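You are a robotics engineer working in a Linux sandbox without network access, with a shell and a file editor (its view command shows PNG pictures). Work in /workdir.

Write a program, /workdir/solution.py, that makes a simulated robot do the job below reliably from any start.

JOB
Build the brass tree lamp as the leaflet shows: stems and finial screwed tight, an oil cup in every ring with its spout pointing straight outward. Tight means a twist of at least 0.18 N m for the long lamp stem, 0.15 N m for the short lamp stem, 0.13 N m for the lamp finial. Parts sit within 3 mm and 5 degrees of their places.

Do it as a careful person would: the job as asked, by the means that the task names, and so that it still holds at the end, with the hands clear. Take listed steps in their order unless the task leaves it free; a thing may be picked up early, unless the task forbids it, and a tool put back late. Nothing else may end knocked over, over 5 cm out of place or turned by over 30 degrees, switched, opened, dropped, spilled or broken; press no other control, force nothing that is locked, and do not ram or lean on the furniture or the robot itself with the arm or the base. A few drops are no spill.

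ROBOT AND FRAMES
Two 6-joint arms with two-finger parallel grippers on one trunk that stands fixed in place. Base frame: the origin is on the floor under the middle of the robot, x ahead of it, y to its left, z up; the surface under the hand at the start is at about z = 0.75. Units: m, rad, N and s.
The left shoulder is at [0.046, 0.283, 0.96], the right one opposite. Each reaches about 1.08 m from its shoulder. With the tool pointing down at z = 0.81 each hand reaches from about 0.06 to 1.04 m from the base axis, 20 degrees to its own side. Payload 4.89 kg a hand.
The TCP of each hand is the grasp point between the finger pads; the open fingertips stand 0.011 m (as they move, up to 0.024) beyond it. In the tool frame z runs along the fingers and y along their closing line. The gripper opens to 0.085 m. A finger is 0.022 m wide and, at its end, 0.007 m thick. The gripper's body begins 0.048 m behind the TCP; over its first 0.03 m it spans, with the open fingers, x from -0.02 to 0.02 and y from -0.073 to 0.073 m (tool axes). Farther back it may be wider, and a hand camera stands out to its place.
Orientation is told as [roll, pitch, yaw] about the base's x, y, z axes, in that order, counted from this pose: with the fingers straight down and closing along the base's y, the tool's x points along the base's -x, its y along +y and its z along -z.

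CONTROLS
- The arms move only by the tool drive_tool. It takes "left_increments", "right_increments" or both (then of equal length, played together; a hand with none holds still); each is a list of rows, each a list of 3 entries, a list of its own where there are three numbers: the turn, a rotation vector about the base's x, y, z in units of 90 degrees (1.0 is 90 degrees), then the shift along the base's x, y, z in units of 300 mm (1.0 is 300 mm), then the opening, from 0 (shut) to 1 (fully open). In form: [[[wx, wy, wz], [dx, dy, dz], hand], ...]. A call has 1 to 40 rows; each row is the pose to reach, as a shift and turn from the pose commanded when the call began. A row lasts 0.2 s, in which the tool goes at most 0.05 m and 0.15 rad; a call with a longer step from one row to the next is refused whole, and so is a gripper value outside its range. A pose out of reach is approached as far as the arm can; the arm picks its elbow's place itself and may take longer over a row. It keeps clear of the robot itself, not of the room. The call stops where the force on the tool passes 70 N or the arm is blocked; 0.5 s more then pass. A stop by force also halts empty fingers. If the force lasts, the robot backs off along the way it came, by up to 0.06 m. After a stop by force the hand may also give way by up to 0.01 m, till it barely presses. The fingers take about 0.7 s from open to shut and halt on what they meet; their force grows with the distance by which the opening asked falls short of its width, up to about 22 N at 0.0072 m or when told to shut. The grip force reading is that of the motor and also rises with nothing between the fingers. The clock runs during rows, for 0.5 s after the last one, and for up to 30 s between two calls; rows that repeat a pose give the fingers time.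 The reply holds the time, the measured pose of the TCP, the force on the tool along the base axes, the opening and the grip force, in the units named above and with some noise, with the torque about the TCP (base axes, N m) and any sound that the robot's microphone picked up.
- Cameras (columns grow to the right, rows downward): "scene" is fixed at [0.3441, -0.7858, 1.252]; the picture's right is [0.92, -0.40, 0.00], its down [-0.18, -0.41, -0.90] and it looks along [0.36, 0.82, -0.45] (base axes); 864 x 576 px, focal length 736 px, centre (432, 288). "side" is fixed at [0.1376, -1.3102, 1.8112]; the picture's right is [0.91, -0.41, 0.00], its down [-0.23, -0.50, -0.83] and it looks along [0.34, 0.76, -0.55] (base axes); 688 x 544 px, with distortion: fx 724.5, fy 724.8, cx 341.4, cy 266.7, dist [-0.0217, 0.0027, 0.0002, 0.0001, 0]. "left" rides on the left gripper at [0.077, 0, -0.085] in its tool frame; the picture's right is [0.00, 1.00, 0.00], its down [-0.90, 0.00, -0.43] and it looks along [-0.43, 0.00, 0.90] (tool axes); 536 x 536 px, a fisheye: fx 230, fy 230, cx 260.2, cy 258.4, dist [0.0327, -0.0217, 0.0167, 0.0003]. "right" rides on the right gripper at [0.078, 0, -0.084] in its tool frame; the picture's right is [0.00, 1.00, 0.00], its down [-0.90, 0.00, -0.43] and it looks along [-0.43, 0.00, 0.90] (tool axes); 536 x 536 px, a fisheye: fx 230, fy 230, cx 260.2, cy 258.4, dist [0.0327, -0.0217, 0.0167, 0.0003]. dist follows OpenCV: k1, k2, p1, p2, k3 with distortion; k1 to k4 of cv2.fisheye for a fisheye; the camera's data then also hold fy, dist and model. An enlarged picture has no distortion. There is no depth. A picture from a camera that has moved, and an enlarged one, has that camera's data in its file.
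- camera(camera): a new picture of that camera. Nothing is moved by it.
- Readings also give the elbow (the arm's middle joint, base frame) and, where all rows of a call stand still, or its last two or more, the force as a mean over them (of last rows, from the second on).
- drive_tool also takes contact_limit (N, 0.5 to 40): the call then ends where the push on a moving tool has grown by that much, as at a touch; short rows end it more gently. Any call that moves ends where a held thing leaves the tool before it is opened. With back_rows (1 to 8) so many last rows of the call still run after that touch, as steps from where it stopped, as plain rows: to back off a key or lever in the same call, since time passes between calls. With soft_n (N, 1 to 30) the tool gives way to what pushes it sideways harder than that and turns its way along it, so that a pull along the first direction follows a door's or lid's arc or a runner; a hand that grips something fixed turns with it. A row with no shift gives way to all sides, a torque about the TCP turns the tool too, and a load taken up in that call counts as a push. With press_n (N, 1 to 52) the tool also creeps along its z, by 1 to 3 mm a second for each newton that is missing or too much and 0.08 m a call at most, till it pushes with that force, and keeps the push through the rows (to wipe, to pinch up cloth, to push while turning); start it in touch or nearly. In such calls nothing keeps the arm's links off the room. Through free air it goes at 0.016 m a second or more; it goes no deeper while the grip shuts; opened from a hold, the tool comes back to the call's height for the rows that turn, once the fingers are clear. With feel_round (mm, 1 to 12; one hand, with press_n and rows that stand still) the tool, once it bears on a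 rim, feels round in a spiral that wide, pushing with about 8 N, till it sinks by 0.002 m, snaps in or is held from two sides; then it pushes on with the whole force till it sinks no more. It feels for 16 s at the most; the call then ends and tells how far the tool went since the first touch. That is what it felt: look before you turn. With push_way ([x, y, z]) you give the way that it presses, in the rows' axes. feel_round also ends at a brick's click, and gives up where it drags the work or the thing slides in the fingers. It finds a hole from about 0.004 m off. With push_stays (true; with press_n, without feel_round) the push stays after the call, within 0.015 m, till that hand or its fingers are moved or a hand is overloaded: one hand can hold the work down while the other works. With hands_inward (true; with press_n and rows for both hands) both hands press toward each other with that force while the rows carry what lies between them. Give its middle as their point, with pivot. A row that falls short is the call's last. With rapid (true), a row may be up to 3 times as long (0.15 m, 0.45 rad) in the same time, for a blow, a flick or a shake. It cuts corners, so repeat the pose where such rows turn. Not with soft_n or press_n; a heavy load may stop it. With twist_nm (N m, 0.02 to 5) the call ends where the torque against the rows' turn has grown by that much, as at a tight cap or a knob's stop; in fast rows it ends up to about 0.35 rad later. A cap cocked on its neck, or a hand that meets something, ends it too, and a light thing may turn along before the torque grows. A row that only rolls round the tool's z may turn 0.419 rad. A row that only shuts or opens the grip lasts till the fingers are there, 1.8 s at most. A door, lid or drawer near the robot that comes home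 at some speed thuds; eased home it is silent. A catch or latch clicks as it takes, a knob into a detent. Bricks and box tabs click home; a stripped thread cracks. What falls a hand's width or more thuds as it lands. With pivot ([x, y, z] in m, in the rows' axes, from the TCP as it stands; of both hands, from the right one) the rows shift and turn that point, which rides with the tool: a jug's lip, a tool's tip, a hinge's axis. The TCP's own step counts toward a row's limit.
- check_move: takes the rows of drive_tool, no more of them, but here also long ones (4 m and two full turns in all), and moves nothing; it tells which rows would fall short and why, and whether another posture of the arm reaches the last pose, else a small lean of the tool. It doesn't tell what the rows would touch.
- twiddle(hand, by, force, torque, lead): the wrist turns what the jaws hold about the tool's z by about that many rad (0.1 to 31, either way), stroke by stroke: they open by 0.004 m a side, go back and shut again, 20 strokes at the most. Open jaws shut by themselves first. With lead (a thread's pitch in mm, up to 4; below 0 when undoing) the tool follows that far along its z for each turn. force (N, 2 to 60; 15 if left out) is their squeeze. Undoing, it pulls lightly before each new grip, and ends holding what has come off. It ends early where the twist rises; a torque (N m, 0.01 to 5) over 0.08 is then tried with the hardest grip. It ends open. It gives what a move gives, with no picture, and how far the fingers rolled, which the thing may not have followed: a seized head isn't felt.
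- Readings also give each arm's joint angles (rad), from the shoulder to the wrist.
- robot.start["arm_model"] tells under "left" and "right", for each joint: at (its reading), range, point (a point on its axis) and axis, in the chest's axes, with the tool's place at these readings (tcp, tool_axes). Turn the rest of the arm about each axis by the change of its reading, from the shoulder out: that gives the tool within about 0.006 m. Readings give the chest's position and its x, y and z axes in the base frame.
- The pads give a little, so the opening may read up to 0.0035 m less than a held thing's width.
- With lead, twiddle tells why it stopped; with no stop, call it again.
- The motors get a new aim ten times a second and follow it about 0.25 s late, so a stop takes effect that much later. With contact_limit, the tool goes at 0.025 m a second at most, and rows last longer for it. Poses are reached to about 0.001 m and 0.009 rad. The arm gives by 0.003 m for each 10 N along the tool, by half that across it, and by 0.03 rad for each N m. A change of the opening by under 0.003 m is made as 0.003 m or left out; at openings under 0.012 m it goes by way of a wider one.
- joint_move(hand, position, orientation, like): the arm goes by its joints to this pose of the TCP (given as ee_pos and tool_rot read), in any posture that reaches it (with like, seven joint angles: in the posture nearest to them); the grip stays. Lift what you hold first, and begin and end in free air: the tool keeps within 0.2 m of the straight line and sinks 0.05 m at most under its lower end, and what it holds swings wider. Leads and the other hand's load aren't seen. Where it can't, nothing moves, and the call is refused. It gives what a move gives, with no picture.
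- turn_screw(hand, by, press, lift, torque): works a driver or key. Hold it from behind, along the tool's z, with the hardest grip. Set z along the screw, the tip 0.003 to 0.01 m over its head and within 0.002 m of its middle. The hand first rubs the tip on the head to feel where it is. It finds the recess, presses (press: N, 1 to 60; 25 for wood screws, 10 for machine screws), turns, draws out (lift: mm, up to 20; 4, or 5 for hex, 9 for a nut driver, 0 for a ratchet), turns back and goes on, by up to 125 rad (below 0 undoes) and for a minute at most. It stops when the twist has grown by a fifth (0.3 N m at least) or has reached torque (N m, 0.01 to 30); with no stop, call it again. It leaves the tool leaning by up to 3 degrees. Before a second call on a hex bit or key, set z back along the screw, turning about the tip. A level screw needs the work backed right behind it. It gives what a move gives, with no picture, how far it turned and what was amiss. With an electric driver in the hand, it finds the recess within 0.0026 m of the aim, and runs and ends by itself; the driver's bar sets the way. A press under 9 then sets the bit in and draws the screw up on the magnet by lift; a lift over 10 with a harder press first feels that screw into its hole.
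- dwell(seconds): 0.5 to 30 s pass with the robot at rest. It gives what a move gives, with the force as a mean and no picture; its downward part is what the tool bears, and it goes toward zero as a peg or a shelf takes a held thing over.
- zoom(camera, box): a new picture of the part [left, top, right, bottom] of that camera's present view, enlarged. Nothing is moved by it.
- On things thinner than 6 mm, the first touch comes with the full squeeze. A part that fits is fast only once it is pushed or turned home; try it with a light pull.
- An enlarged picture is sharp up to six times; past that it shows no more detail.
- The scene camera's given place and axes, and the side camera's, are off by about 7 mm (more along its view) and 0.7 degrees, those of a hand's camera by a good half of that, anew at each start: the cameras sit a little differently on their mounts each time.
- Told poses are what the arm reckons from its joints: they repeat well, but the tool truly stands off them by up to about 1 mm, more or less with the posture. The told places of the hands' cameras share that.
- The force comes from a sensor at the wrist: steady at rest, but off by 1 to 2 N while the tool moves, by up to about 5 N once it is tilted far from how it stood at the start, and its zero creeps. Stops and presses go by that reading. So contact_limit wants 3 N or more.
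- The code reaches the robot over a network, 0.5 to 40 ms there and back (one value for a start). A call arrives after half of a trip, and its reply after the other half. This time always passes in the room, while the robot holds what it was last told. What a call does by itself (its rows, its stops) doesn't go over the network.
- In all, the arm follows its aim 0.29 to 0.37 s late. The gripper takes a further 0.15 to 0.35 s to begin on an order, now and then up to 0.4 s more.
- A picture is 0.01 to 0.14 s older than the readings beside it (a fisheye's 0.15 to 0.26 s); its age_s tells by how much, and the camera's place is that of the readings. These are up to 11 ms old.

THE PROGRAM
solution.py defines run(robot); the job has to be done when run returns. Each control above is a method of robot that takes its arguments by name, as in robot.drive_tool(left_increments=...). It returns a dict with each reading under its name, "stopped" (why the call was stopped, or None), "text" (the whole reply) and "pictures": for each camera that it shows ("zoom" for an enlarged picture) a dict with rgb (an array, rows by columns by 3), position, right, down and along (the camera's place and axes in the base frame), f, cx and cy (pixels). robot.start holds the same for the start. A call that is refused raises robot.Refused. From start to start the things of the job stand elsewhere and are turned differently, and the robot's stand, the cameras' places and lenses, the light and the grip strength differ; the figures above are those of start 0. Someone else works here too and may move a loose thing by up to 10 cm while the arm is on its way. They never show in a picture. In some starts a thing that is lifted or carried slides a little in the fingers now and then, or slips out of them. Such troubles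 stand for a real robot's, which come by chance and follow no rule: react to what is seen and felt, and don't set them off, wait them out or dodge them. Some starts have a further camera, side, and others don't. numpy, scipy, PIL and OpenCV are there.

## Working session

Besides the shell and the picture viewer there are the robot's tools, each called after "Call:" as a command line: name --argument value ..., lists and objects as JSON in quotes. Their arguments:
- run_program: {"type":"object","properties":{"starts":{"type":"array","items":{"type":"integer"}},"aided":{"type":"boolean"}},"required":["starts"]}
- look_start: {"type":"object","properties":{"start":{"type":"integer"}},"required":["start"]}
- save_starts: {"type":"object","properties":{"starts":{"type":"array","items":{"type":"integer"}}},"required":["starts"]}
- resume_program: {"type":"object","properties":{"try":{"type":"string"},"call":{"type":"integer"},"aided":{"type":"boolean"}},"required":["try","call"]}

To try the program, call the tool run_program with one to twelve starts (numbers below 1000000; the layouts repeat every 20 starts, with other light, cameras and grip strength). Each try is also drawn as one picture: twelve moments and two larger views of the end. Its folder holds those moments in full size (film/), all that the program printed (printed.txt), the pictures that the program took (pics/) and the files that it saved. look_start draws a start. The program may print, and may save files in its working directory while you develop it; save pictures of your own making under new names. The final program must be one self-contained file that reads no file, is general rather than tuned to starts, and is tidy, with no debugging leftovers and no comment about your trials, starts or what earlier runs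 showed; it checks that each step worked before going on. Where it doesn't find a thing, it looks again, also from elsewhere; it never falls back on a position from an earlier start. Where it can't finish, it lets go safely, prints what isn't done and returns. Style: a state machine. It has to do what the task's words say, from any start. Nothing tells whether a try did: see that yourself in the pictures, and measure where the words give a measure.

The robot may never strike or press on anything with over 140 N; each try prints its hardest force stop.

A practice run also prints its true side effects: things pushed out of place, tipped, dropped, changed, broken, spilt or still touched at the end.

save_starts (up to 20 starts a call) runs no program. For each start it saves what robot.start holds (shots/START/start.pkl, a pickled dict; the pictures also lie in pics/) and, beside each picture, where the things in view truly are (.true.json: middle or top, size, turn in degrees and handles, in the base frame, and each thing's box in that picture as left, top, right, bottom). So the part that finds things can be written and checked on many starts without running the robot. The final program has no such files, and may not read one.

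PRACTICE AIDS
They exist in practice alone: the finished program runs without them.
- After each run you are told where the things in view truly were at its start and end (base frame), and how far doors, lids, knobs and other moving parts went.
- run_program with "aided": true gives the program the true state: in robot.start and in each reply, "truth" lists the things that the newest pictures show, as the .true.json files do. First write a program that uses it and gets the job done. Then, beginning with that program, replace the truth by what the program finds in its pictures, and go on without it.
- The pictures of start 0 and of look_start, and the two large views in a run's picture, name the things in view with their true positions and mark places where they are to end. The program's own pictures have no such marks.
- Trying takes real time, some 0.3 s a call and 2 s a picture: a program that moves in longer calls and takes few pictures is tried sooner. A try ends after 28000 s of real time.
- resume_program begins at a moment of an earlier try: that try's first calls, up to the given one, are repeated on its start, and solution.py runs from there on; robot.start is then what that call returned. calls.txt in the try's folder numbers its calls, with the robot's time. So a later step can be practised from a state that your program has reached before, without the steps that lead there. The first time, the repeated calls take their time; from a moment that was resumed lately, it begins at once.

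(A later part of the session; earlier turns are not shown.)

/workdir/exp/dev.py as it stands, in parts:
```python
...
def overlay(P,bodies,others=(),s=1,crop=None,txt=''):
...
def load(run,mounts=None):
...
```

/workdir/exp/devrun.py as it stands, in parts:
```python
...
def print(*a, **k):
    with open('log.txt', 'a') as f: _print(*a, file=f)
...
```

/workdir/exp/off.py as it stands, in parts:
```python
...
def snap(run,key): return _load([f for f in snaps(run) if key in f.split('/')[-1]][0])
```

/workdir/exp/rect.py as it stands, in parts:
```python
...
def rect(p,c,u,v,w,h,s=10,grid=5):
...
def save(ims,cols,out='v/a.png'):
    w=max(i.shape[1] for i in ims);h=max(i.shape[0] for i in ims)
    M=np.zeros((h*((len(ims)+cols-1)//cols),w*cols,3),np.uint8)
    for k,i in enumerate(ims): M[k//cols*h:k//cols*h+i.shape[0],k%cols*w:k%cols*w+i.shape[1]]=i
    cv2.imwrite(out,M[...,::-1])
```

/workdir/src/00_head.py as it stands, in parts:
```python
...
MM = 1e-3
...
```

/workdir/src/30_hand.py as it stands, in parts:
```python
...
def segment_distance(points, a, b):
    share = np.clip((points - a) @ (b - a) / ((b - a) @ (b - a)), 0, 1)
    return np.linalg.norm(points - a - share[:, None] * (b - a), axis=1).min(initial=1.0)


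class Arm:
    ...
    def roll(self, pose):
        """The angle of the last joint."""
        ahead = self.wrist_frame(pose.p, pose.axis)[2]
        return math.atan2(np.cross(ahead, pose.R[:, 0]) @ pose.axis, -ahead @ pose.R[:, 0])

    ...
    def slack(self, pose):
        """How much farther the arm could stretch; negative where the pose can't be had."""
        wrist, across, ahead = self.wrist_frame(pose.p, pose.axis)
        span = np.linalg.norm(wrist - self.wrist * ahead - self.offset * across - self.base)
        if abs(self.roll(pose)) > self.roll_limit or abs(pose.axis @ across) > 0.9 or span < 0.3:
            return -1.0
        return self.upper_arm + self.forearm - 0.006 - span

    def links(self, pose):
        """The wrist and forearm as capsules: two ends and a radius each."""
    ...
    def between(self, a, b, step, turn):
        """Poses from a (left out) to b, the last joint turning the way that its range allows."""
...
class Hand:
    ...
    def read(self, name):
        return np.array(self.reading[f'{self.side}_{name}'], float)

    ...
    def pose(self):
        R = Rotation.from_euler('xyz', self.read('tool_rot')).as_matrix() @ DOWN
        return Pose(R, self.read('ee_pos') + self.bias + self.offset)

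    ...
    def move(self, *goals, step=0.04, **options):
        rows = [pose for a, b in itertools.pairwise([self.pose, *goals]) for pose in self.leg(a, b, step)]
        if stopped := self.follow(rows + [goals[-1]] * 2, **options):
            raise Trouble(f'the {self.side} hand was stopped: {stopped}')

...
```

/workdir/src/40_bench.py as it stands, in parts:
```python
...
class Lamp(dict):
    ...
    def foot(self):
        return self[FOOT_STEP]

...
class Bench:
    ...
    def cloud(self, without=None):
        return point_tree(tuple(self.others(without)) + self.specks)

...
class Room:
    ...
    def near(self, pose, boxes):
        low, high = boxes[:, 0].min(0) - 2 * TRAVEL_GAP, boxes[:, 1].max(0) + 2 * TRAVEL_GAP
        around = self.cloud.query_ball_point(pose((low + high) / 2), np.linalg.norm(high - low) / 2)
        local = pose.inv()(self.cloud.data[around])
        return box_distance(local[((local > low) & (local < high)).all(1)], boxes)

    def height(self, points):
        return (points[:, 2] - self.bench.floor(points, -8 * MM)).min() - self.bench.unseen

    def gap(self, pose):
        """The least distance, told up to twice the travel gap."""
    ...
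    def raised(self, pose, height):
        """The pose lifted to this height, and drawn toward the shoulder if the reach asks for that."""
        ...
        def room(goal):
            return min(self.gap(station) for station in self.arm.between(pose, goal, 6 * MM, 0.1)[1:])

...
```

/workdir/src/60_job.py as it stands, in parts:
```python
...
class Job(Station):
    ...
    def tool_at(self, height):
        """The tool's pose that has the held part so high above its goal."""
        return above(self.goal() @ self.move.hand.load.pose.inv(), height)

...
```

```bash
cd /workdir && cat exp/off.py exp/p2.py && cat src/28_stray.py && sed -n 1,193p src/27_find.py
```

```text
exec(open('/workdir/exp/dev.py').read())
_src=open('/workdir/src/20_fit.py').read()
exec(_src.replace("self.nearness_maps, self.silhouettes = {}, {}","self.nearness_maps, self.silhouettes = {}, {}; self.raw = data['rgb']"))
exec(open('/workdir/exp/devrun.py').read());print=_print
def snaps(run): return sorted(glob.glob(f'/workdir/runs/{run}*/snap/*'))
def snap(run,key): return _load([f for f in snaps(run) if key in f.split('/')[-1]][0])
exec(open('/workdir/exp/p1.py').read().split("if __name__")[0])
rng=np.random.default_rng(int(sys.argv[1]))
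def side(rng):
    return rot(Z*rng.uniform(0,6.3))@rot(-Y*58*DEG)@rot(Z*rng.choice([-150,150,-90,60,0,120])*DEG)
for trial in range(int(sys.argv[2])):
    n=rng.choice([1,4,8,10,13,18]);b,hands=bench_of(n);k=rng.choice([i for i,s in enumerate(STEPS) if s.shape is CUP]);P=Planner(b,hands)
    for s in STEPS[:k]:
        x=min((x for x in b.loose if x.shape is s.shape),key=P.from_axis);b.replace(x);b.lamp[s]=x.at(b.lamp.place(s))
    for x in list(b.loose):
        if P.from_axis(x)<.13 or x.shape is CUP and rng.random()<.0: b.replace(x)
    step=STEPS[k];kind=rng.choice(['up','down','side'])
    while True:
        R={'up':rot(Z*rng.uniform(0,6.3)),'down':rot(Z*rng.uniform(0,6.3))@rot(X*math.pi),'side':side(rng)}[kind]
        r,a=rng.uniform(.085,.15),rng.uniform(-3.14,3.14);p=b.lamp.foot.pose.p+r*heading(a);p[2]=b.floor(p,0)
        cup=Body(CUP,upright(p)@resting(CUP,R))
        if b.cloud().query(cup.skin)[0].min()>1.5*MM: break
    b.loose.append(cup);out=[];t=time.time()
    for it in range(6):
        P=Planner(b,hands)
        m=P.mounting(cup,step) or (P.staging(cup,step) or P.tipping(cup) or P.turning(cup))
        if not m: out.append('FAIL');break
        A,C=m.body.pose@m.grip.tool,m.goal@m.grip.tool;b.replace(cup)
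        ok=Room(b,m.hand.arm,m.grip.width,m.body.at(m.grip.tool.inv())).route(above(A,HOVER,m.grip.way),above(C,.045))
        out.append(f'{"mount" if m.step else "%.0f"%(m.goal.tilt/DEG)}({m.hand.side[0]} {angle_between(A.axis,-Z)/DEG:.0f}/{angle_between(C.axis,-Z)/DEG:.0f}{" slant" if m.grip.way is not Z else ""} w{m.grip.width/MM:.0f}{"" if ok else " NOROUTE"})')
        if m.step: break
        cup=cup.at(m.goal)
        if 70<m.goal.tilt/DEG<90: cup=cup.at(upright((*m.goal.p[:2],b.level))@resting(CUP,side(rng)))
        b.loose.append(cup)
    print(n,k,kind,'r %.0f at %.0f'%(r/MM,a/DEG),' '.join(out),'%.0fs'%(time.time()-t),flush=True)


# ---------------------------------------------------------------- finding a part that has fallen

class Stray:
    """The largest lump of brass that the known bodies don't account for, in pictures of a point from several sides."""
    WAYS = np.array([heading(k * math.pi / 8)[:2] for k in range(16)]).T

    def __init__(self, pictures, point, known, floor):
        self.pictures, self.known, self.floor, self.random = pictures, known, floor, np.random.default_rng(0)
        self.views, patches = [], []
        points = self.random.uniform((*(point[:2] - 0.16), floor(point) - 0.01), (*(point[:2] + 0.16), point[2] + 0.2), (600000, 3))
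        votes = np.zeros(len(points))
        for picture in pictures:
            scale, brass, fingers = picture.pixels_per_metre(point), picture.brass > 0.55, picture.silhouette(picture.blockers)
            new = brass & (distance_to(picture.silhouette(known) | fingers) > 1.5 * MM * scale)
            patches.append(cv2.connectedComponents(cv2.erode(new.astype(np.uint8), np.ones((3, 3))))[1])
            self.views.append([picture, scale, np.pad(distance_to(brass | fingers)[1:-1, 1:-1], 1)])
            pixels = picture.project(points)
            votes += (look_up(patches[-1], pixels) > 0) * picture.holds(pixels) - look_up(self.views[-1][2], pixels)
        points = points[votes > 1.5]
        self.seeds = points[max(cKDTree(points).query_ball_point(points, 15 * MM), key=len, default=[])]
        for view, picture, labels in zip(self.views, pictures, patches):
            hit = look_up(labels, picture.project(self.seeds))
            view.append((np.argwhere(np.isin(labels, hit[hit > 0]))[:, ::-1] @ self.WAYS).max(0, initial=-1e4))

    def misfit(self, clouds):
        """For each cloud of points: how far it lies off the brass or under the floor, and the lump outside of it."""
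        squares = np.maximum(self.floor(clouds) - clouds[..., 2], 0).max(1) ** 2
        for picture, scale, off_brass, extent in self.views:
            pixels = picture.project(clouds).astype(np.float32)
            for misses in (look_up(off_brass, pixels), extent - (self.WAYS.T @ pixels.transpose(0, 2, 1)).max(2)):
                squares += ((misses / scale).clip(0, 12 * MM) ** 2).mean(1)
        return squares

    def guesses(self, shape):
        """Distinct poses that match the shape to the lump, the best first; random ones are improved and thinned."""
        random, skin = self.random, shape.skin - shape.middle
        skin = np.concatenate([skin[np.unique(np.argmax(skin @ random.normal(size=(3, 200)), 0))][::2], random.choice(skin, 40)])

        def rated(turns, middles):
            return turns, middles, self.misfit(skin @ turns.transpose(0, 2, 1) + middles[:, None])

        turns = Rotation.from_quat(random.normal(size=(3000, 4))).as_matrix()
        offsets = np.einsum('nij,nj->ni', turns, random.choice(skin, len(turns)))
        turns, middles, misfits = rated(turns, random.choice(self.seeds, len(turns)) - offsets)
        for count, rounds, step in ((1500, 20, 8 * MM), (600, 40, 4 * MM), (250, 60, 2 * MM), (100, 60, 1 * MM)):
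            turns, middles, misfits = (values[np.argsort(misfits)[:count]] for values in (turns, middles, misfits))
            for _ in range(rounds):
                shift, turn = random.normal(0, step, (2, count, 3)) * random.random((2, count, 1))
                trial = rated(rot(2 * turn / shape.radius) @ turns, middles + shift)
                better = trial[2] < misfits
                turns[better], middles[better], misfits[better] = (values[better] for values in trial)
        poses = []
        for k in np.argsort(misfits):
            pose = Pose(turns[k], middles[k] - turns[k] @ shape.middle)
            if all(np.linalg.norm(pose.p - other.p) + angle_between(pose.axis, other.axis) * shape.radius > 8 * MM
                   for other in poses):
                poses.append(pose)
        return poses

    def fitted(self, body):
        spread = [3 * MM] * 3 + [0.15] * 3
        body = search(self.pictures, body, [body.pose], lattice([X, Y, Z], 3 * MM, 1 * MM), 1 * MM, self.known)
        body = refine(self.pictures, body, spread, self.known, np.array([3, 3, 2, 2, 1.5, 1]) * MM)
        if body.shape is CUP:
            body = find_spout(self.pictures, body, self.known)
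        return refine(self.pictures, body, spread, self.known)

    def find(self, shapes):
        """The lump as a body of one of these shapes, or None."""
        if len(self.seeds) < 8:
            return None
        bodies = [self.fitted(Body(shape, pose)) for shape in shapes for pose in self.guesses(shape)[:6]]
        worths = [merit(self.pictures, body, self.known) for body in bodies]
        return bodies[np.argmax(worths)] if max(worths, default=0) > CONVINCING else None


def look_up(image, pixels):
    """The image's values at these pixels, or at the nearest ones on its border."""
    u, v = (np.clip(pixels[..., k] + 0.5, 0, image.shape[1 - k] - 1).astype(np.int32) for k in (0, 1))
    return image.ravel().take(v * image.shape[1] + u)


# ---------------------------------------------------------------- finding things on the table

CELL = 2 * MM
BELIEVABLE, CONVINCING = 0.58, 0.68


def disc(radius):
    return cv2.getStructuringElement(cv2.MORPH_ELLIPSE, (2 * round(radius / CELL) + 1,) * 2)


@functools.cache
def templates(shape, rest):
    """For each turn of a resting shape: its pose, and a filter that answers to its outline from above."""
    count = max(1, math.ceil(rest.period * shape.radius / (7 * MM)))
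    half = math.ceil((np.linalg.norm(rest.pose(shape.vertices)[:, :2], axis=1).max() + 10 * MM) / CELL)
    result = []
    for k in range(count):
        pose = upright(np.zeros(3), k * rest.period / count) @ rest.pose
        corners = (pose(shape.vertices)[:, :2] / CELL + half + 0.5) * 4 - 0.5
        fine = fill(np.zeros((8 * half + 4,) * 2, np.float32), corners[shape.triangles])
        inside = cv2.resize(fine, None, fx=0.25, fy=0.25, interpolation=cv2.INTER_AREA)
        around = cv2.dilate(inside, disc(8 * MM)) - inside
        result.append((pose, inside / inside.sum() - around / around.sum()))
    return result


class Plan:
    """Pictures laid over a level grid between two corners, leaving out what the screens hide."""

    def __init__(self, pictures, low, high, level, screens=()):
        self.pictures, self.screens, self.low, self.level = pictures, list(screens), np.array(low[:2]), level
        x, y = np.meshgrid(*[np.arange(a, b, CELL) for a, b in zip(low[:2], high[:2])])
        self.points = np.dstack([x, y, np.full(x.shape, level)])
        self.brass, self.taken, self.open = {}, np.zeros(x.shape, np.uint8), []
        for picture in pictures:
            covered = picture.silhouette(self.screens + picture.blockers)
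            self.open.append(1 - cv2.dilate(covered, np.ones((5, 5))).astype(np.float32))

    def layer(self, height, image_of):
        """The mean of the pictures' values in each cell at this height, and how many see the cell."""
        total, seen = np.zeros((2, *self.points.shape[:2]), np.float32)
        for picture, visible in zip(self.pictures, self.open):
            pixels = picture.project(self.points + height * Z).clip(-9, 9999).astype(np.float32)
            total += cv2.remap(image_of(picture) * visible, pixels, None, cv2.INTER_LINEAR)
            seen += cv2.remap(visible, pixels, None, cv2.INTER_LINEAR)
        return total / np.maximum(seen, 0.5), seen

    def cells(self, points):
        """Rows and columns of the cells under these points."""
        cell = np.round((points[..., :2] - self.low) / CELL).astype(int)
        return cell[..., 1].clip(0, self.points.shape[0] - 1), cell[..., 0].clip(0, self.points.shape[1] - 1)

    def candidates(self, shape, rest, most):
        """The likeliest places of a shape resting this way."""
        if rest.height not in self.brass:
            self.brass[rest.height] = self.layer(rest.height, lambda picture: picture.brass)[0]
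        brass = self.brass[rest.height] * (1 - self.taken)
        turns = templates(shape, rest)
        answers = np.array([cv2.filter2D(brass, -1, kernel, borderType=cv2.BORDER_CONSTANT) for _, kernel in turns])
        best = answers.max(0)
        rows, columns = np.nonzero((best > 0.33) & (best == cv2.dilate(best, disc(14 * MM))))
        for k in np.argsort(-best[rows, columns])[:most]:
            pose = turns[np.argmax(answers[:, rows[k], columns[k]])][0]
            yield Body(shape, pose.shifted(self.points[rows[k], columns[k]]))

    def views_of(self, body):
        """The pictures that show the body best."""
        def worth(k):
            picture = self.pictures[k]
            pixels = picture.project(body.skin[::20])[None].clip(-9, 9999).astype(np.float32)
            shown = cv2.remap(self.open[k], pixels, None, cv2.INTER_LINEAR).mean()
            return shown ** 3 * picture.pixels_per_metre(body.middle) * (shown > 0.4)
        return [self.pictures[k] for k in sorted(range(len(self.pictures)), key=worth)[::-1][:3] if worth(k)]

    def find(self, wanted, least):
        """Bodies for as many of the wanted shapes as the pictures bear out. Large ones are sought first."""
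        found = []
        for group in (TIERS, [CUP], SPINDLES):
            trials = []
            for shape in (s for s in group if wanted[s] > 0):
                for rest in shape.rests:
                    for body in self.candidates(shape, rest, wanted[shape] + len(group)):
                        views, others = self.views_of(body), self.screens + found
                        body = fit_resting(views, body, others)
                        trials.append((merit(views, body, others), body))
            for worth, body in sorted(trials, key=lambda trial: -trial[0]):
                if worth > least and sum(b.shape is body.shape for b in found) < wanted[body.shape]:
                    if self.taken[self.cells(body.skin)].mean() < 0.25:
                        self.taken[self.cells(body.skin)] = 1
                        self.taken = cv2.morphologyEx(self.taken, cv2.MORPH_CLOSE, disc(CELL))
                        found.append(body)
        return found


def fit_resting(pictures, body, others, reach=3 * MM):
    """The body at its best pose on its support, within about this reach of where it is."""
    turns = [0] if body.shape not in TIERS and body.pose.tilt < 20 * DEG else np.arange(-2, 3)
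    poses = [body.pose.turned(Z * k * reach / 2 / body.shape.radius, body.pose.p) for k in turns]
    body = search(pictures, body, poses, lattice([X, Y], reach, 1 * MM), 1 * MM, others)
    if body.shape is CUP:
        body = find_spout(pictures, refine(pictures, body, [3 * MM, 3 * MM, 0, 0, 0, 0], others, REACHES[1:4]), others)
    return refine(pictures, body, [3 * MM, 3 * MM, 0, 0, 0, 0.1], others, about=body.pose.p)


def find_spout(pictures, cup, others):
    poses = [cup.pose.turned(cup.pose.axis * turn) for turn in np.arange(0, 360, 6) * DEG]
    return search(pictures, cup, poses, np.zeros((1, 3)), 0.7 * MM, others)


class Specks:
    def __init__(self, skin):
        self.skin = skin


def find_specks(plan, mat):
    """The pegs and whatever else is on the mat but isn't among the plan's screens."""
    busy, seen = plan.layer(4 * MM, lambda p: np.sqrt(sum((slope ** 2).sum(2) for slope in p.slopes)))
    inside = within(plan.points, mat).astype(np.uint8)
    for body in plan.screens:
        inside[plan.cells(body.skin)] = 0
    return Specks(plan.points[(busy > 7) & (seen > 0.9) & (cv2.erode(inside, disc(10 * MM)) > 0)] + 6 * MM * Z)


def within(points, box, margin=0.0):
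    return ((points[..., :2] > box[0] + margin) & (points[..., :2] < box[1] - margin)).all(-1)


def find_mat(plan):
    """The near right and far left corners of the mat: the box in which most of what is seen has its colour."""
    def best_run(votes):
        total = np.cumsum(np.r_[0, votes])
        end = np.argmax(total - np.minimum.accumulate(total))
        return slice(np.argmin(total[:end + 1]), end)

    mat, seen = plan.layer(0, lambda picture: picture.mat)
    votes, rows = np.where(seen > 0.5, mat - 0.5, -0.01), slice(None)
    for _ in range(3):
        columns = best_run(votes[rows].sum(0))
        rows = best_run(votes[:, columns].sum(1))
    if min(rows.stop - rows.start, columns.stop - columns.start) * CELL < 0.2:
        raise Trouble('the mat was not seen')
    return plan.points[[rows.start, rows.stop - 1], [columns.start, columns.stop - 1], :2]


def find_leaflet(plan):
    """The leaflet: where its lower part is paper and the strip around that isn't."""
    width, up = LEAFLET_SIZE[0] * MM / 2, unit(np.insert(LEAFLET_TOP, 1, 0))
    rim = [(side, height) for side in (-1, 1) for height in (0.01, 0.03, 0.06, 0.09)]
    inside, outside = (np.array([Y * y + up * gap for y in np.linspace(-0.9, 0.9, 9) * width] +
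                                [Y * side * (width - gap) + up * height for side, height in rim])
                       for gap in (0.014, -0.014))
    places, best = plan.points[::4, ::4].reshape(-1, 3), (0.3, None)
    papers = [cv2.blur(picture.paper.astype(np.float32), (9, 9)) for picture in plan.pictures]
    for yaw in np.arange(-45, 46, 3) * DEG:
        points = places[:, None] + np.concatenate([inside, outside]) @ rot(Z * yaw).T
        total, seen = 0, 0
        for picture, paper in zip(plan.pictures, papers):
            pixels = picture.project(points).clip(-9, 9999).astype(np.float32)
            total, seen = total + cv2.remap(paper, pixels, None, cv2.INTER_LINEAR), seen + picture.holds(pixels, 0)
        paper_in, paper_out = np.split(total / np.maximum(seen, 1), 2, axis=1)
        scores = (paper_in * (1 - paper_out)).mean(1)
        if scores.max() > best[0]:
            best = scores.max(), upright(places[np.argmax(scores)], yaw)
    if best[1] is None:
        raise Trouble('the leaflet was not seen')
    return fit_leaflet(plan.pictures, best[1])


def fit_leaflet(pictures, pose):
    reaches = np.array([10, 8, 6, 4, 3, 2]) * MM
    board = refine(pictures, Body(LEAFLET, pose), [0.01, 0.01, 0, 0, 0, 0.05], reaches=reaches, about=pose.p)
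    return Body(LEAFLET_WITH_STAND, board.pose)


def fit_held(picture, held, others):
    """A part in the fingers at its best pose. It may have slid along the pads or swung between them."""
    tool, pinch = picture.tool, held.pose(Z * held.shape.hold.height)
    spread = [3 * MM, 0.3 * MM, 3 * MM, 1.5 * DEG, 6 * DEG, 3 * DEG]
    poses = [held.pose.turned(tool.R[:, 1] * turn, pinch) for turn in np.arange(-24, 25, 4) * DEG]
    slid = search([picture], held, poses, lattice([tool.R[:, 0], tool.axis], 9 * MM, 1 * MM), 0.8 * MM, others)
    held, slid = (refine([picture], body, spread, others, REACHES[1:], pinch, tool.R) for body in (held, slid))
    return slid if agreement([picture], slid, others) > agreement([picture], held, others) + 0.02 else held


def fit_seated(pictures, body, others):
    """A cup or spindle on the lamp at its best pose. A cup may point any way, a spindle may stand high."""
    if body.shape is CUP:
        body = find_spout(pictures, body, others)
    body = search(pictures, body, [body.pose], lattice([Z], 7 * MM, 0.5 * MM), 0.7 * MM, others)
    spread = [1 * MM, 1 * MM, 1 * MM, 1 * DEG, 1 * DEG, 5 * DEG * (body.shape is CUP)]
    return refine(pictures, body, spread, others, REACHES[1:], body.pose.p)
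```

```bash
cd /workdir && rm -f exp/hook.py && cat > exp/r1.py <<'EOF'
exec(open('/workdir/exp/off.py').read())
job,_,_=snap('018_start3','0187_carry')
h=job.move.hand; room=job.room(h); s=h.pose; g=job.tool_at(45*MM)
print('start',s.p,s.axis,'roll',h.arm.roll(s),'slack',h.arm.slack(s),'gap',room.gap(s)); print('goal',g.p,g.axis,'roll',h.arm.roll(g),h.arm.slack(g),room.gap(g))
print('axis',job.bench.lamp.foot.pose.p, job.move.grip.way)
def parts(pose):
    return [room.height(pose(room.corners)),room.near(pose,room.boxes)]+[min(segment_distance(room.coarse,a,b),a[2]-room.floor,b[2]-room.floor)-r-.01 for a,b,r in h.arm.links(pose)]+[room.cloud.query(pose(room.load.skin))[0].min()]
for dz in (0,.02,.05,.1,.15,.2,.3):
    p=room.raised(s,s.p[2]+dz);q=room.raised(g,g.p[2]+dz);print(dz,np.array(parts(p))/MM,h.arm.slack(p).round(3) if h.arm.slack(p)!=-1 else -1,'|',np.array(parts(q))/MM,h.arm.slack(q))
a,b=room.raised(s,1.05),room.raised(g,1.05)
print([round(h.arm.slack(p),2) for p in h.arm.between(a,b,.02,.1)])
EOF
python exp/r1.py
```

```text
start [ 0.705 -0.105  0.85 ] [ 0.182  0.376 -0.909] roll 0.22006215356664544 slack 0.05146139928127591 gap 0.01271774214100075
goal [0.674 0.213 0.836] [-0.178 -0.775 -0.606] roll 0.9601685649092455 0.25178007693425764 0.03
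axis [0.721 0.    0.759] [0. 0. 1.]
0 [ 59.46   13.321 105.219 173.712  89.638  87.638  12.656] 0.051 | [  54.939 1000.     113.478  168.006  211.651  209.651   87.615] 0.25178007693425764
0.02 [ 79.46   20.032 120.029 185.57  107.938 105.938   6.04 ] 0.048 | [  74.939 1000.     133.478  188.006  231.651  229.651   87.626] 0.2489744324782578
0.05 [109.46   34.415 132.85  205.204 136.018 134.018  25.883] 0.042 | [ 104.939 1000.     163.478  218.006  261.651  259.651   92.055] 0.24346880158474538
0.1 [159.46   66.59  161.855 241.74  183.845 181.845  60.104] 0.03 | [ 154.939 1000.     213.478  268.006  311.651  309.651  114.742] 0.23095082691658309
0.15 [ 209.46  1000.     197.49   281.688  232.405  230.4     76.398] 0.014 | [ 204.939 1000.     263.478  318.006  361.651  359.651  147.311] 0.21449096576463889
0.2 [ 259.456 1000.     233.353  322.046  283.618  281.487  101.438] 0.014 | [ 254.939 1000.     313.478  368.006  411.651  409.651  187.711] 0.19440485965067722
0.3 [ 359.442 1000.     318.163  407.785  390.013  385.806  182.331] 0.013 | [ 354.939 1000.     381.948  453.258  494.489  509.651  247.985] 0.14472370643729082
[np.float64(0.03), np.float64(0.04), np.float64(0.05), np.float64(0.07), np.float64(0.08), np.float64(0.09), np.float64(0.1), np.float64(0.11), np.float64(0.12), np.float64(0.13), np.float64(0.14), np.float64(0.15), np.float64(0.16), np.float64(0.16), np.float64(0.17), np.float64(0.18), np.float64(0.18), np.float64(0.19), np.float64(0.19), np.float64(0.19), np.float64(0.19), np.float64(0.19), np.float64(0.19), np.float64(0.19), np.float64(0.19)]
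```

```bash
cd /workdir && cat exp/dev.py | head -60; cat exp/d2.py; awk '/^\[914 /,/^\[1025 /' runs/018_start6/log.txt | cut -c1-170 | head -40;  awk '/^\[1061 /,/^\[1217 /' runs/018_start6/log.txt | cut -c1-170 | grep -v seated | head -70
```

```text
import glob,pickle,sys,time
sys.path.insert(0,'/workdir/exp')
import rect
for _f in sorted(glob.glob('/workdir/src/*.py')):
    exec(compile(open(_f).read(),_f,'exec'))
NOM=Pose(np.array([[0,1,0],[-0.90286,0,-0.42993],[-0.42993,0,0.90286]]).T,[0.0769,0,-0.0843])
def oldpic(e,mount=NOM,ee=False):
    p=e['pic'];C=Rotation.from_matrix(np.stack([p['right'],p['down'],p['along']],1)).as_matrix()
    tool=Pose(C,p['position'])@NOM.inv()
    if ee: tool=Pose(tool.R,e['p'])
    P=Picture(p,tool,mount,np.full(3,255.));P.raw=p['rgb'];return P
def overlay(P,bodies,others=(),s=1,crop=None,txt=''):
    im=cv2.resize(np.clip(P.raw,0,255).astype(np.uint8),None,fx=s,fy=s,interpolation=cv2.INTER_CUBIC)
    for k,b in enumerate(bodies):
        idx=P.visible_edges(b,list(bodies[:k])+list(bodies[k+1:])+list(others),most=3000)
        if not len(idx): continue
        px,n=P.edge_pixels(b,idx);st,w=P.find_edges(px,n,3.)
        lim=max(1.2,0.25*MM*P.pixels_per_metre(b.middle))
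        for q,a,c in zip(px,st,w):
            cv2.circle(im,tuple(np.round(((q+.5)*s-.5)*16).astype(int)),14,(0,160,0) if c>0 and abs(a)<lim else (0,60,255),-1,cv2.LINE_AA,4)
    if txt: cv2.putText(im,txt,(4,14),0,.5,(0,255,255),1)
    return im
def aspic(P):
    C=P.camera
    return dict(position=C.p,right=C.R[:,0],down=C.R[:,1],along=C.R[:,2],f=P.f,cx=P.centre[0]+.5,cy=P.centre[1]+.5,rgb=P.raw)
def morph(shape,lofts):
    import copy
    s=copy.copy(shape);V=np.concatenate([l.reshape(-1,3) for l in lofts]);s.vertices=V
    s.points=V[s.ends[:,0]]*(1-s.along[:,None])+V[s.ends[:,1]]*s.along[:,None];return s
np.set_printoptions(precision=3,suppress=True,linewidth=160)
def load(run,mounts=None):
    d=pickle.load(open(f'/workdir/runs/{run}/log.pkl','rb'));out={}
    for side,L in d['log'].items():
        white=np.max([white_level(e[1]['rgb']) for e in L[:1]],0)
        for tag,data,R,p,op in L:
            tool=Pose(R,p)
            P=Picture(data,tool,mounts[side] if mounts else TOLD_MOUNT,white,[Body(Shape([box_loft(*b) for b in gripper_boxes(op)[:8]],spacing=1.0),tool)]);P.raw=data['rgb']
            out.setdefault(side,{}).setdefault(tag,[]).append(P)
    return out,d['truth']
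RUNS=['009_start%d'%s for s in (1,4,8,10,13,18)]
def cload(r):
    M=pickle.load(open('/workdir/exp/mounts.pkl','rb'))[r]
    D,T=load(r,{s:Pose(*M[s][:2]) for s in M})
    return D,M
def aligned(r):
    D,M=cload(r);d=M['right'][2]-M['left'][2]
    for L in D['left'].values():
        for P in L: P.tool=P.tool.shifted(d);P.camera=P.camera.shifted(d)
    return D,M['right'][2]
def planview(plan,bodies=(),h=0,s=1.):
    im=np.dstack([plan.layer(h,lambda p:p.raw[...,c].astype(np.float32))[0] for c in range(3)]).clip(0,255).astype(np.uint8)
    for b in bodies:
        if b.shape.radius>.2: pts=b.skin[b.skin[:,2]<plan.level+.01]
        else: pts=b.skin[::3]
        im[plan.cells(pts)]=(0,255,0) if b.shape not in SPINDLES else [(0,255,255),(0,80,255),(255,255,255)][SPINDLES.index(b.shape)]
    return cv2.resize(np.ascontiguousarray(im.transpose(1,0,2)[::-1,::-1]),None,fx=s,fy=s)
exec(open('/workdir/exp/off.py').read())
job,_,_=snap('016_start2','0202_search.pkl')
ps=snap('016_start2','0202_search.pics')
b=job.bench
print([ (x.shape.name,x.middle.round(3),round(x.pose.tilt/DEG)) for x in b.loose if x.pose.tilt>.3])
ims=[]
for pt in ((0.611,-0.154,0.771),(0.643,0.019,0.772)):
    pt=np.array(pt)
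    views=[P for P in ps if P.holds(P.project(pt),30)][:4]
    known=[x for x in b.others() if np.linalg.norm(x.middle-pt)>0.02]
    t=time.time();S=Stray(views,pt,known,lambda p:b.level);print(len(views),len(S.seeds),time.time()-t)
    g=S.guesses(CUP);print(len(g),time.time()-t)
    for p in g[:8]:
        f=S.fitted(Body(CUP,p)); print(Body(CUP,p).middle,round(p.tilt/DEG),S.misfit(Body(CUP,p).skin[None])**.5*1e3,'->',f.middle,round(f.pose.tilt/DEG),'%.2f %.2f'%(agreement(views,f,known),likeness(views,f,known)),f.skin[:,2].min()-b.level)
    print(time.time()-t)
    f=S.find([CUP])
    for P in views:
        im=overlay(P,[f],known,3);u,v=((P.project(pt)+.5)*3).astype(int);ims.append(np.pad(im,((150,150),(150,150),(0,0)))[v:v+300,u:u+300])
rect.save(ims,4)
[914 t=2508 cpu=309] choose
[914 t=2508 cpu=309] approach r oil cup [ 0.908 -0.275  0.773] -> oil cup 2 of the small lamp tier tilt 0->0 lean 0 w 41
    close: shift [0.86 1.07 0.  ] turn 0.5 agr 0.63 like 0.95
[917 t=2522 cpu=310] grasp
      felt False off goal [ 0.24  0.13 -0.01]
[920 t=2531 cpu=310] carry
    DROP oil cup from [0.669 0.1   1.051], 45 mm from the axis
carry: the right hand was stopped: the held thing left the tool (made)
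[923 t=2552 cpu=320] recover
      wait: Tz 0.030 op 0.0 yaw -1.569
[925 t=2555 cpu=320] choose
[925 t=2555 cpu=320] search
    lamp: shift [ 0.12 -0.26  0.02] yaws [ -5.1  22.9 -29.8] agr [0.63 0.57 0.56 0.57 0.63 0.45 0.49]
    lamp: shift [ 0.12 -0.26  0.02] yaws [ -5.1  22.9 -29.8] agr [0.63 0.57 0.56 0.57 0.63 0.45 0.49]
    lamp: shift [ 0.12 -0.26  0.02] yaws [ -5.1  22.9 -29.8] agr [0.63 0.57 0.56 0.57 0.63 0.45 0.49]
    plan: []
    stray: seeds 0 views 5 None 0s
    seated oil cup off [-0.04 -0.02  0.51] tilt 0.4 turn 0.5 agr 0.74
    seated oil cup off [-0.24  0.19  0.12] tilt 0.2 turn 0.2 agr 0.60
    seated oil cup off [-0.04 -0.21  0.18] tilt 0.1 turn 1.3 agr 0.70
    seated oil cup off [-0.5   0.19 -1.02] tilt 0.3 turn 1.1 agr 0.62
    seated oil cup off [ 0.42 -0.82  0.91] tilt 0.2 turn 0.6 agr 0.66
    seated oil cup off [ 0.27  0.1  -0.09] tilt 0.1 turn 0.5 agr 0.70
    seated oil cup off [0.32 0.02 0.34] tilt 0.1 turn -0.5 agr 0.72
    seated oil cup off [0.32 0.24 0.02] tilt 0.0 turn -4.8 agr 0.64
    lamp: shift [ 0.03 -0.05  0.27] yaws [ -5.   23.2 -29.4] agr [0.73 0.61 0.65 0.52 0.64 0.39 0.48]
    lamp: shift [ 0.03 -0.05  0.27] yaws [ -5.   23.2 -29.4] agr [0.73 0.61 0.65 0.52 0.64 0.39 0.48]
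    lamp: shift [ 0.03 -0.05  0.27] yaws [ -5.   23.2 -29.4] agr [0.73 0.61 0.65 0.52 0.64 0.39 0.48]
    seated oil cup off [0.08 0.01 0.41] tilt 0.2 turn -0.4 agr 0.68
    seated oil cup off [-0.16  0.04  0.19] tilt 0.0 turn -0.2 agr 0.71
    seated oil cup off [-0.15 -0.09 -0.03] tilt 0.1 turn 0.2 agr 0.64
    seated oil cup off [-0.22 -0.37  0.28] tilt 0.2 turn -0.5 agr 0.68
    plan: []
    stray: seeds 0 views 2 None 0s
    plan: []
    stray: seeds 0 views 4 None 0s
    plan: []
    stray: seeds 0 views 4 None 0s
    plan: []
    stray: seeds 0 views 4 None 0s
[1061 t=3026 cpu=442] choose
[1061 t=3026 cpu=442] approach r oil cup [ 0.626 -0.314  0.773] -> oil cup 2 of the small lamp tier tilt 0->0 lean 0 w 41
    close: shift [-0.04  0.24  0.  ] turn -0.0 agr 0.71 like 0.97
[1063 t=3030 cpu=443] grasp
      felt False off goal [0.22 0.06 0.53]
[1066 t=3039 cpu=443] carry
[1067 t=3049 cpu=447] aim
    held: shift [ 0.23 -0.03  1.83] turn [-0.  -0.4 -0.1] agr 0.30->0.83 like 0.74
    lamp: shift [0.21 0.41 0.21] yaws [ -5.3  23.  -29.7] agr [0.69 0.55 0.15 0.55 0.   0.25 0.41]
    lamp: shift [0.23 0.38 0.23] yaws [ -5.2  23.  -27.2] agr [0.72 0.55 0.22 0.51 0.   0.28 0.4 ]
    lamp: shift [0.23 0.38 0.23] yaws [ -5.2  23.  -27.2] agr [0.72 0.55 0.22 0.51 0.   0.28 0.4 ]
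aim: the lamp does not look as it should
[1068 t=3049 cpu=453] recover
      wait: Tz 0.020 op 39.7 yaw 1.582
[1069 t=3057 cpu=453] carry
[1070 t=3067 cpu=456] aim
    held: shift [ 0.08 -0.    5.23] turn [-0.1 -0.6 -0.1] agr 0.28->0.87 like 0.93
[1071 t=3067 cpu=456] lower
    #1075 r 9 rows {'contact_limit': 4.0} -> stopped in row 9 (right hand): touch F[ 0.8 -0.1  0.7] T[-0.02  0.09  0.04] op 39.7
      felt True off goal [0.07 0.46 2.81]
[1075 t=3074 cpu=456] release
[1077 t=3078 cpu=456] choose
[1077 t=3078 cpu=456] inspect
    lamp: shift [ 0.23 -0.08  0.02] yaws [ -5.1  22.9 -29.7] agr [0.69 0.58 0.55 0.58 0.61 0.48 0.52]
    plan: []
    stray: seeds 100 views 5 ('oil cup', array([0.669, 0.1  , 1.006]), 'tilt 0 agr 0.76 like 0.87') 17s
[1090 t=3116 cpu=513] choose
[1090 t=3116 cpu=513] approach r oil cup [ 0.616 -0.144  0.773] -> oil cup 3 of the small lamp tier tilt 0->0 lean 0 w 41
    close: shift [0.18 0.41 0.  ] turn -0.1 agr 0.70 like 0.97
[1092 t=3151 cpu=514] grasp
      felt False off goal [-0.34 -0.38  0.58]
[1095 t=3160 cpu=514] carry
    DROP oil cup from [0.621 0.015 1.05 ], 57 mm from the axis
carry: the right hand was stopped: the held thing left the tool (made)
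[1098 t=3167 cpu=514] recover
      wait: Tz 0.020 op 0.0 yaw -2.624
[1100 t=3171 cpu=514] choose
choose: no way was found to bring the oil cup 3 of the small lamp tier
[1100 t=3171 cpu=514] recover
[1100 t=3171 cpu=514] choose
[1100 t=3171 cpu=514] search
    lamp: shift [ 0.01 -0.04  0.11] yaws [ -5.1  23.  -29.5] agr [0.63 0.57 0.52 0.54 0.63 0.32 0.38]
    lamp: shift [ 0.01 -0.04  0.11] yaws [ -5.1  23.  -29.5] agr [0.63 0.57 0.52 0.54 0.63 0.32 0.38]
    lamp: shift [ 0.01 -0.04  0.11] yaws [ -5.1  23.  -29.5] agr [0.63 0.57 0.52 0.54 0.63 0.32 0.38]
    plan: []
    stray: seeds 7 views 5 None 0s
    plan: []
    stray: seeds 0 views 4 None 0s
    plan: []
    stray: seeds 0 views 4 None 0s
search: not found: oil cup
[1175 t=3428 cpu=592] recover
[1175 t=3428 cpu=592] choose
choose: no way was found to bring the oil cup 3 of the small lamp tier
[1175 t=3428 cpu=592] recover
[1175 t=3428 cpu=592] choose
[1175 t=3428 cpu=592] search
    lamp: shift [ 0.1  -0.   -0.06] yaws [ -5.1  23.  -29.6] agr [0.62 0.57 0.59 0.57 0.61 0.33 0.45]
    lamp: shift [ 0.1  -0.   -0.06] yaws [ -5.1  23.  -29.6] agr [0.62 0.57 0.59 0.57 0.61 0.33 0.45]
    lamp: shift [ 0.1  -0.   -0.06] yaws [ -5.1  23.  -29.6] agr [0.62 0.57 0.59 0.57 0.61 0.33 0.45]
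    plan: []
    stray: seeds 9 views 5 None 17s
    lamp: shift [-0.29  0.37  0.17] yaws [ -4.9  22.9 -29.5] agr [0.81 0.65 0.6  0.51 0.   0.   0.  ]
    #1202 SOUND ['heard: thud']
    lamp: shift [ 0.37 -0.32  0.17] yaws [ -4.8  23.1 -29.5] agr [0.86 0.62 0.6  0.55 0.55 0.56 0.42]
    plan: []
    stray: seeds 328 views 4 ('oil cup', array([ 0.569, -0.081,  0.777]), 'tilt 57 agr 0.64 like 0.93') 3s
[1217 t=3619 cpu=690] choose
```

```bash
cd /workdir && cat > exp/r2.py <<'EOF'
exec(open('/workdir/exp/off.py').read())
ims=[]
for key in ('0925_search','1100_search'):
    job,_,_=snap('018_start6',key+'.pkl'); ps=snap('018_start6',key+'.pics')[:5]
    for P in ps:
        im=overlay(P,list(job.bench.lamp.values()),[],1); ims.append(cv2.resize(im,(380,380)))
        print(P.raw.shape)
rect.save(ims,5)
EOF
python exp/r2.py
```

```text
(536, 536, 3)
(536, 536, 3)
(536, 536, 3)
(536, 536, 3)
(536, 536, 3)
(536, 536, 3)
(536, 536, 3)
(536, 536, 3)
(536, 536, 3)
(536, 536, 3)
```

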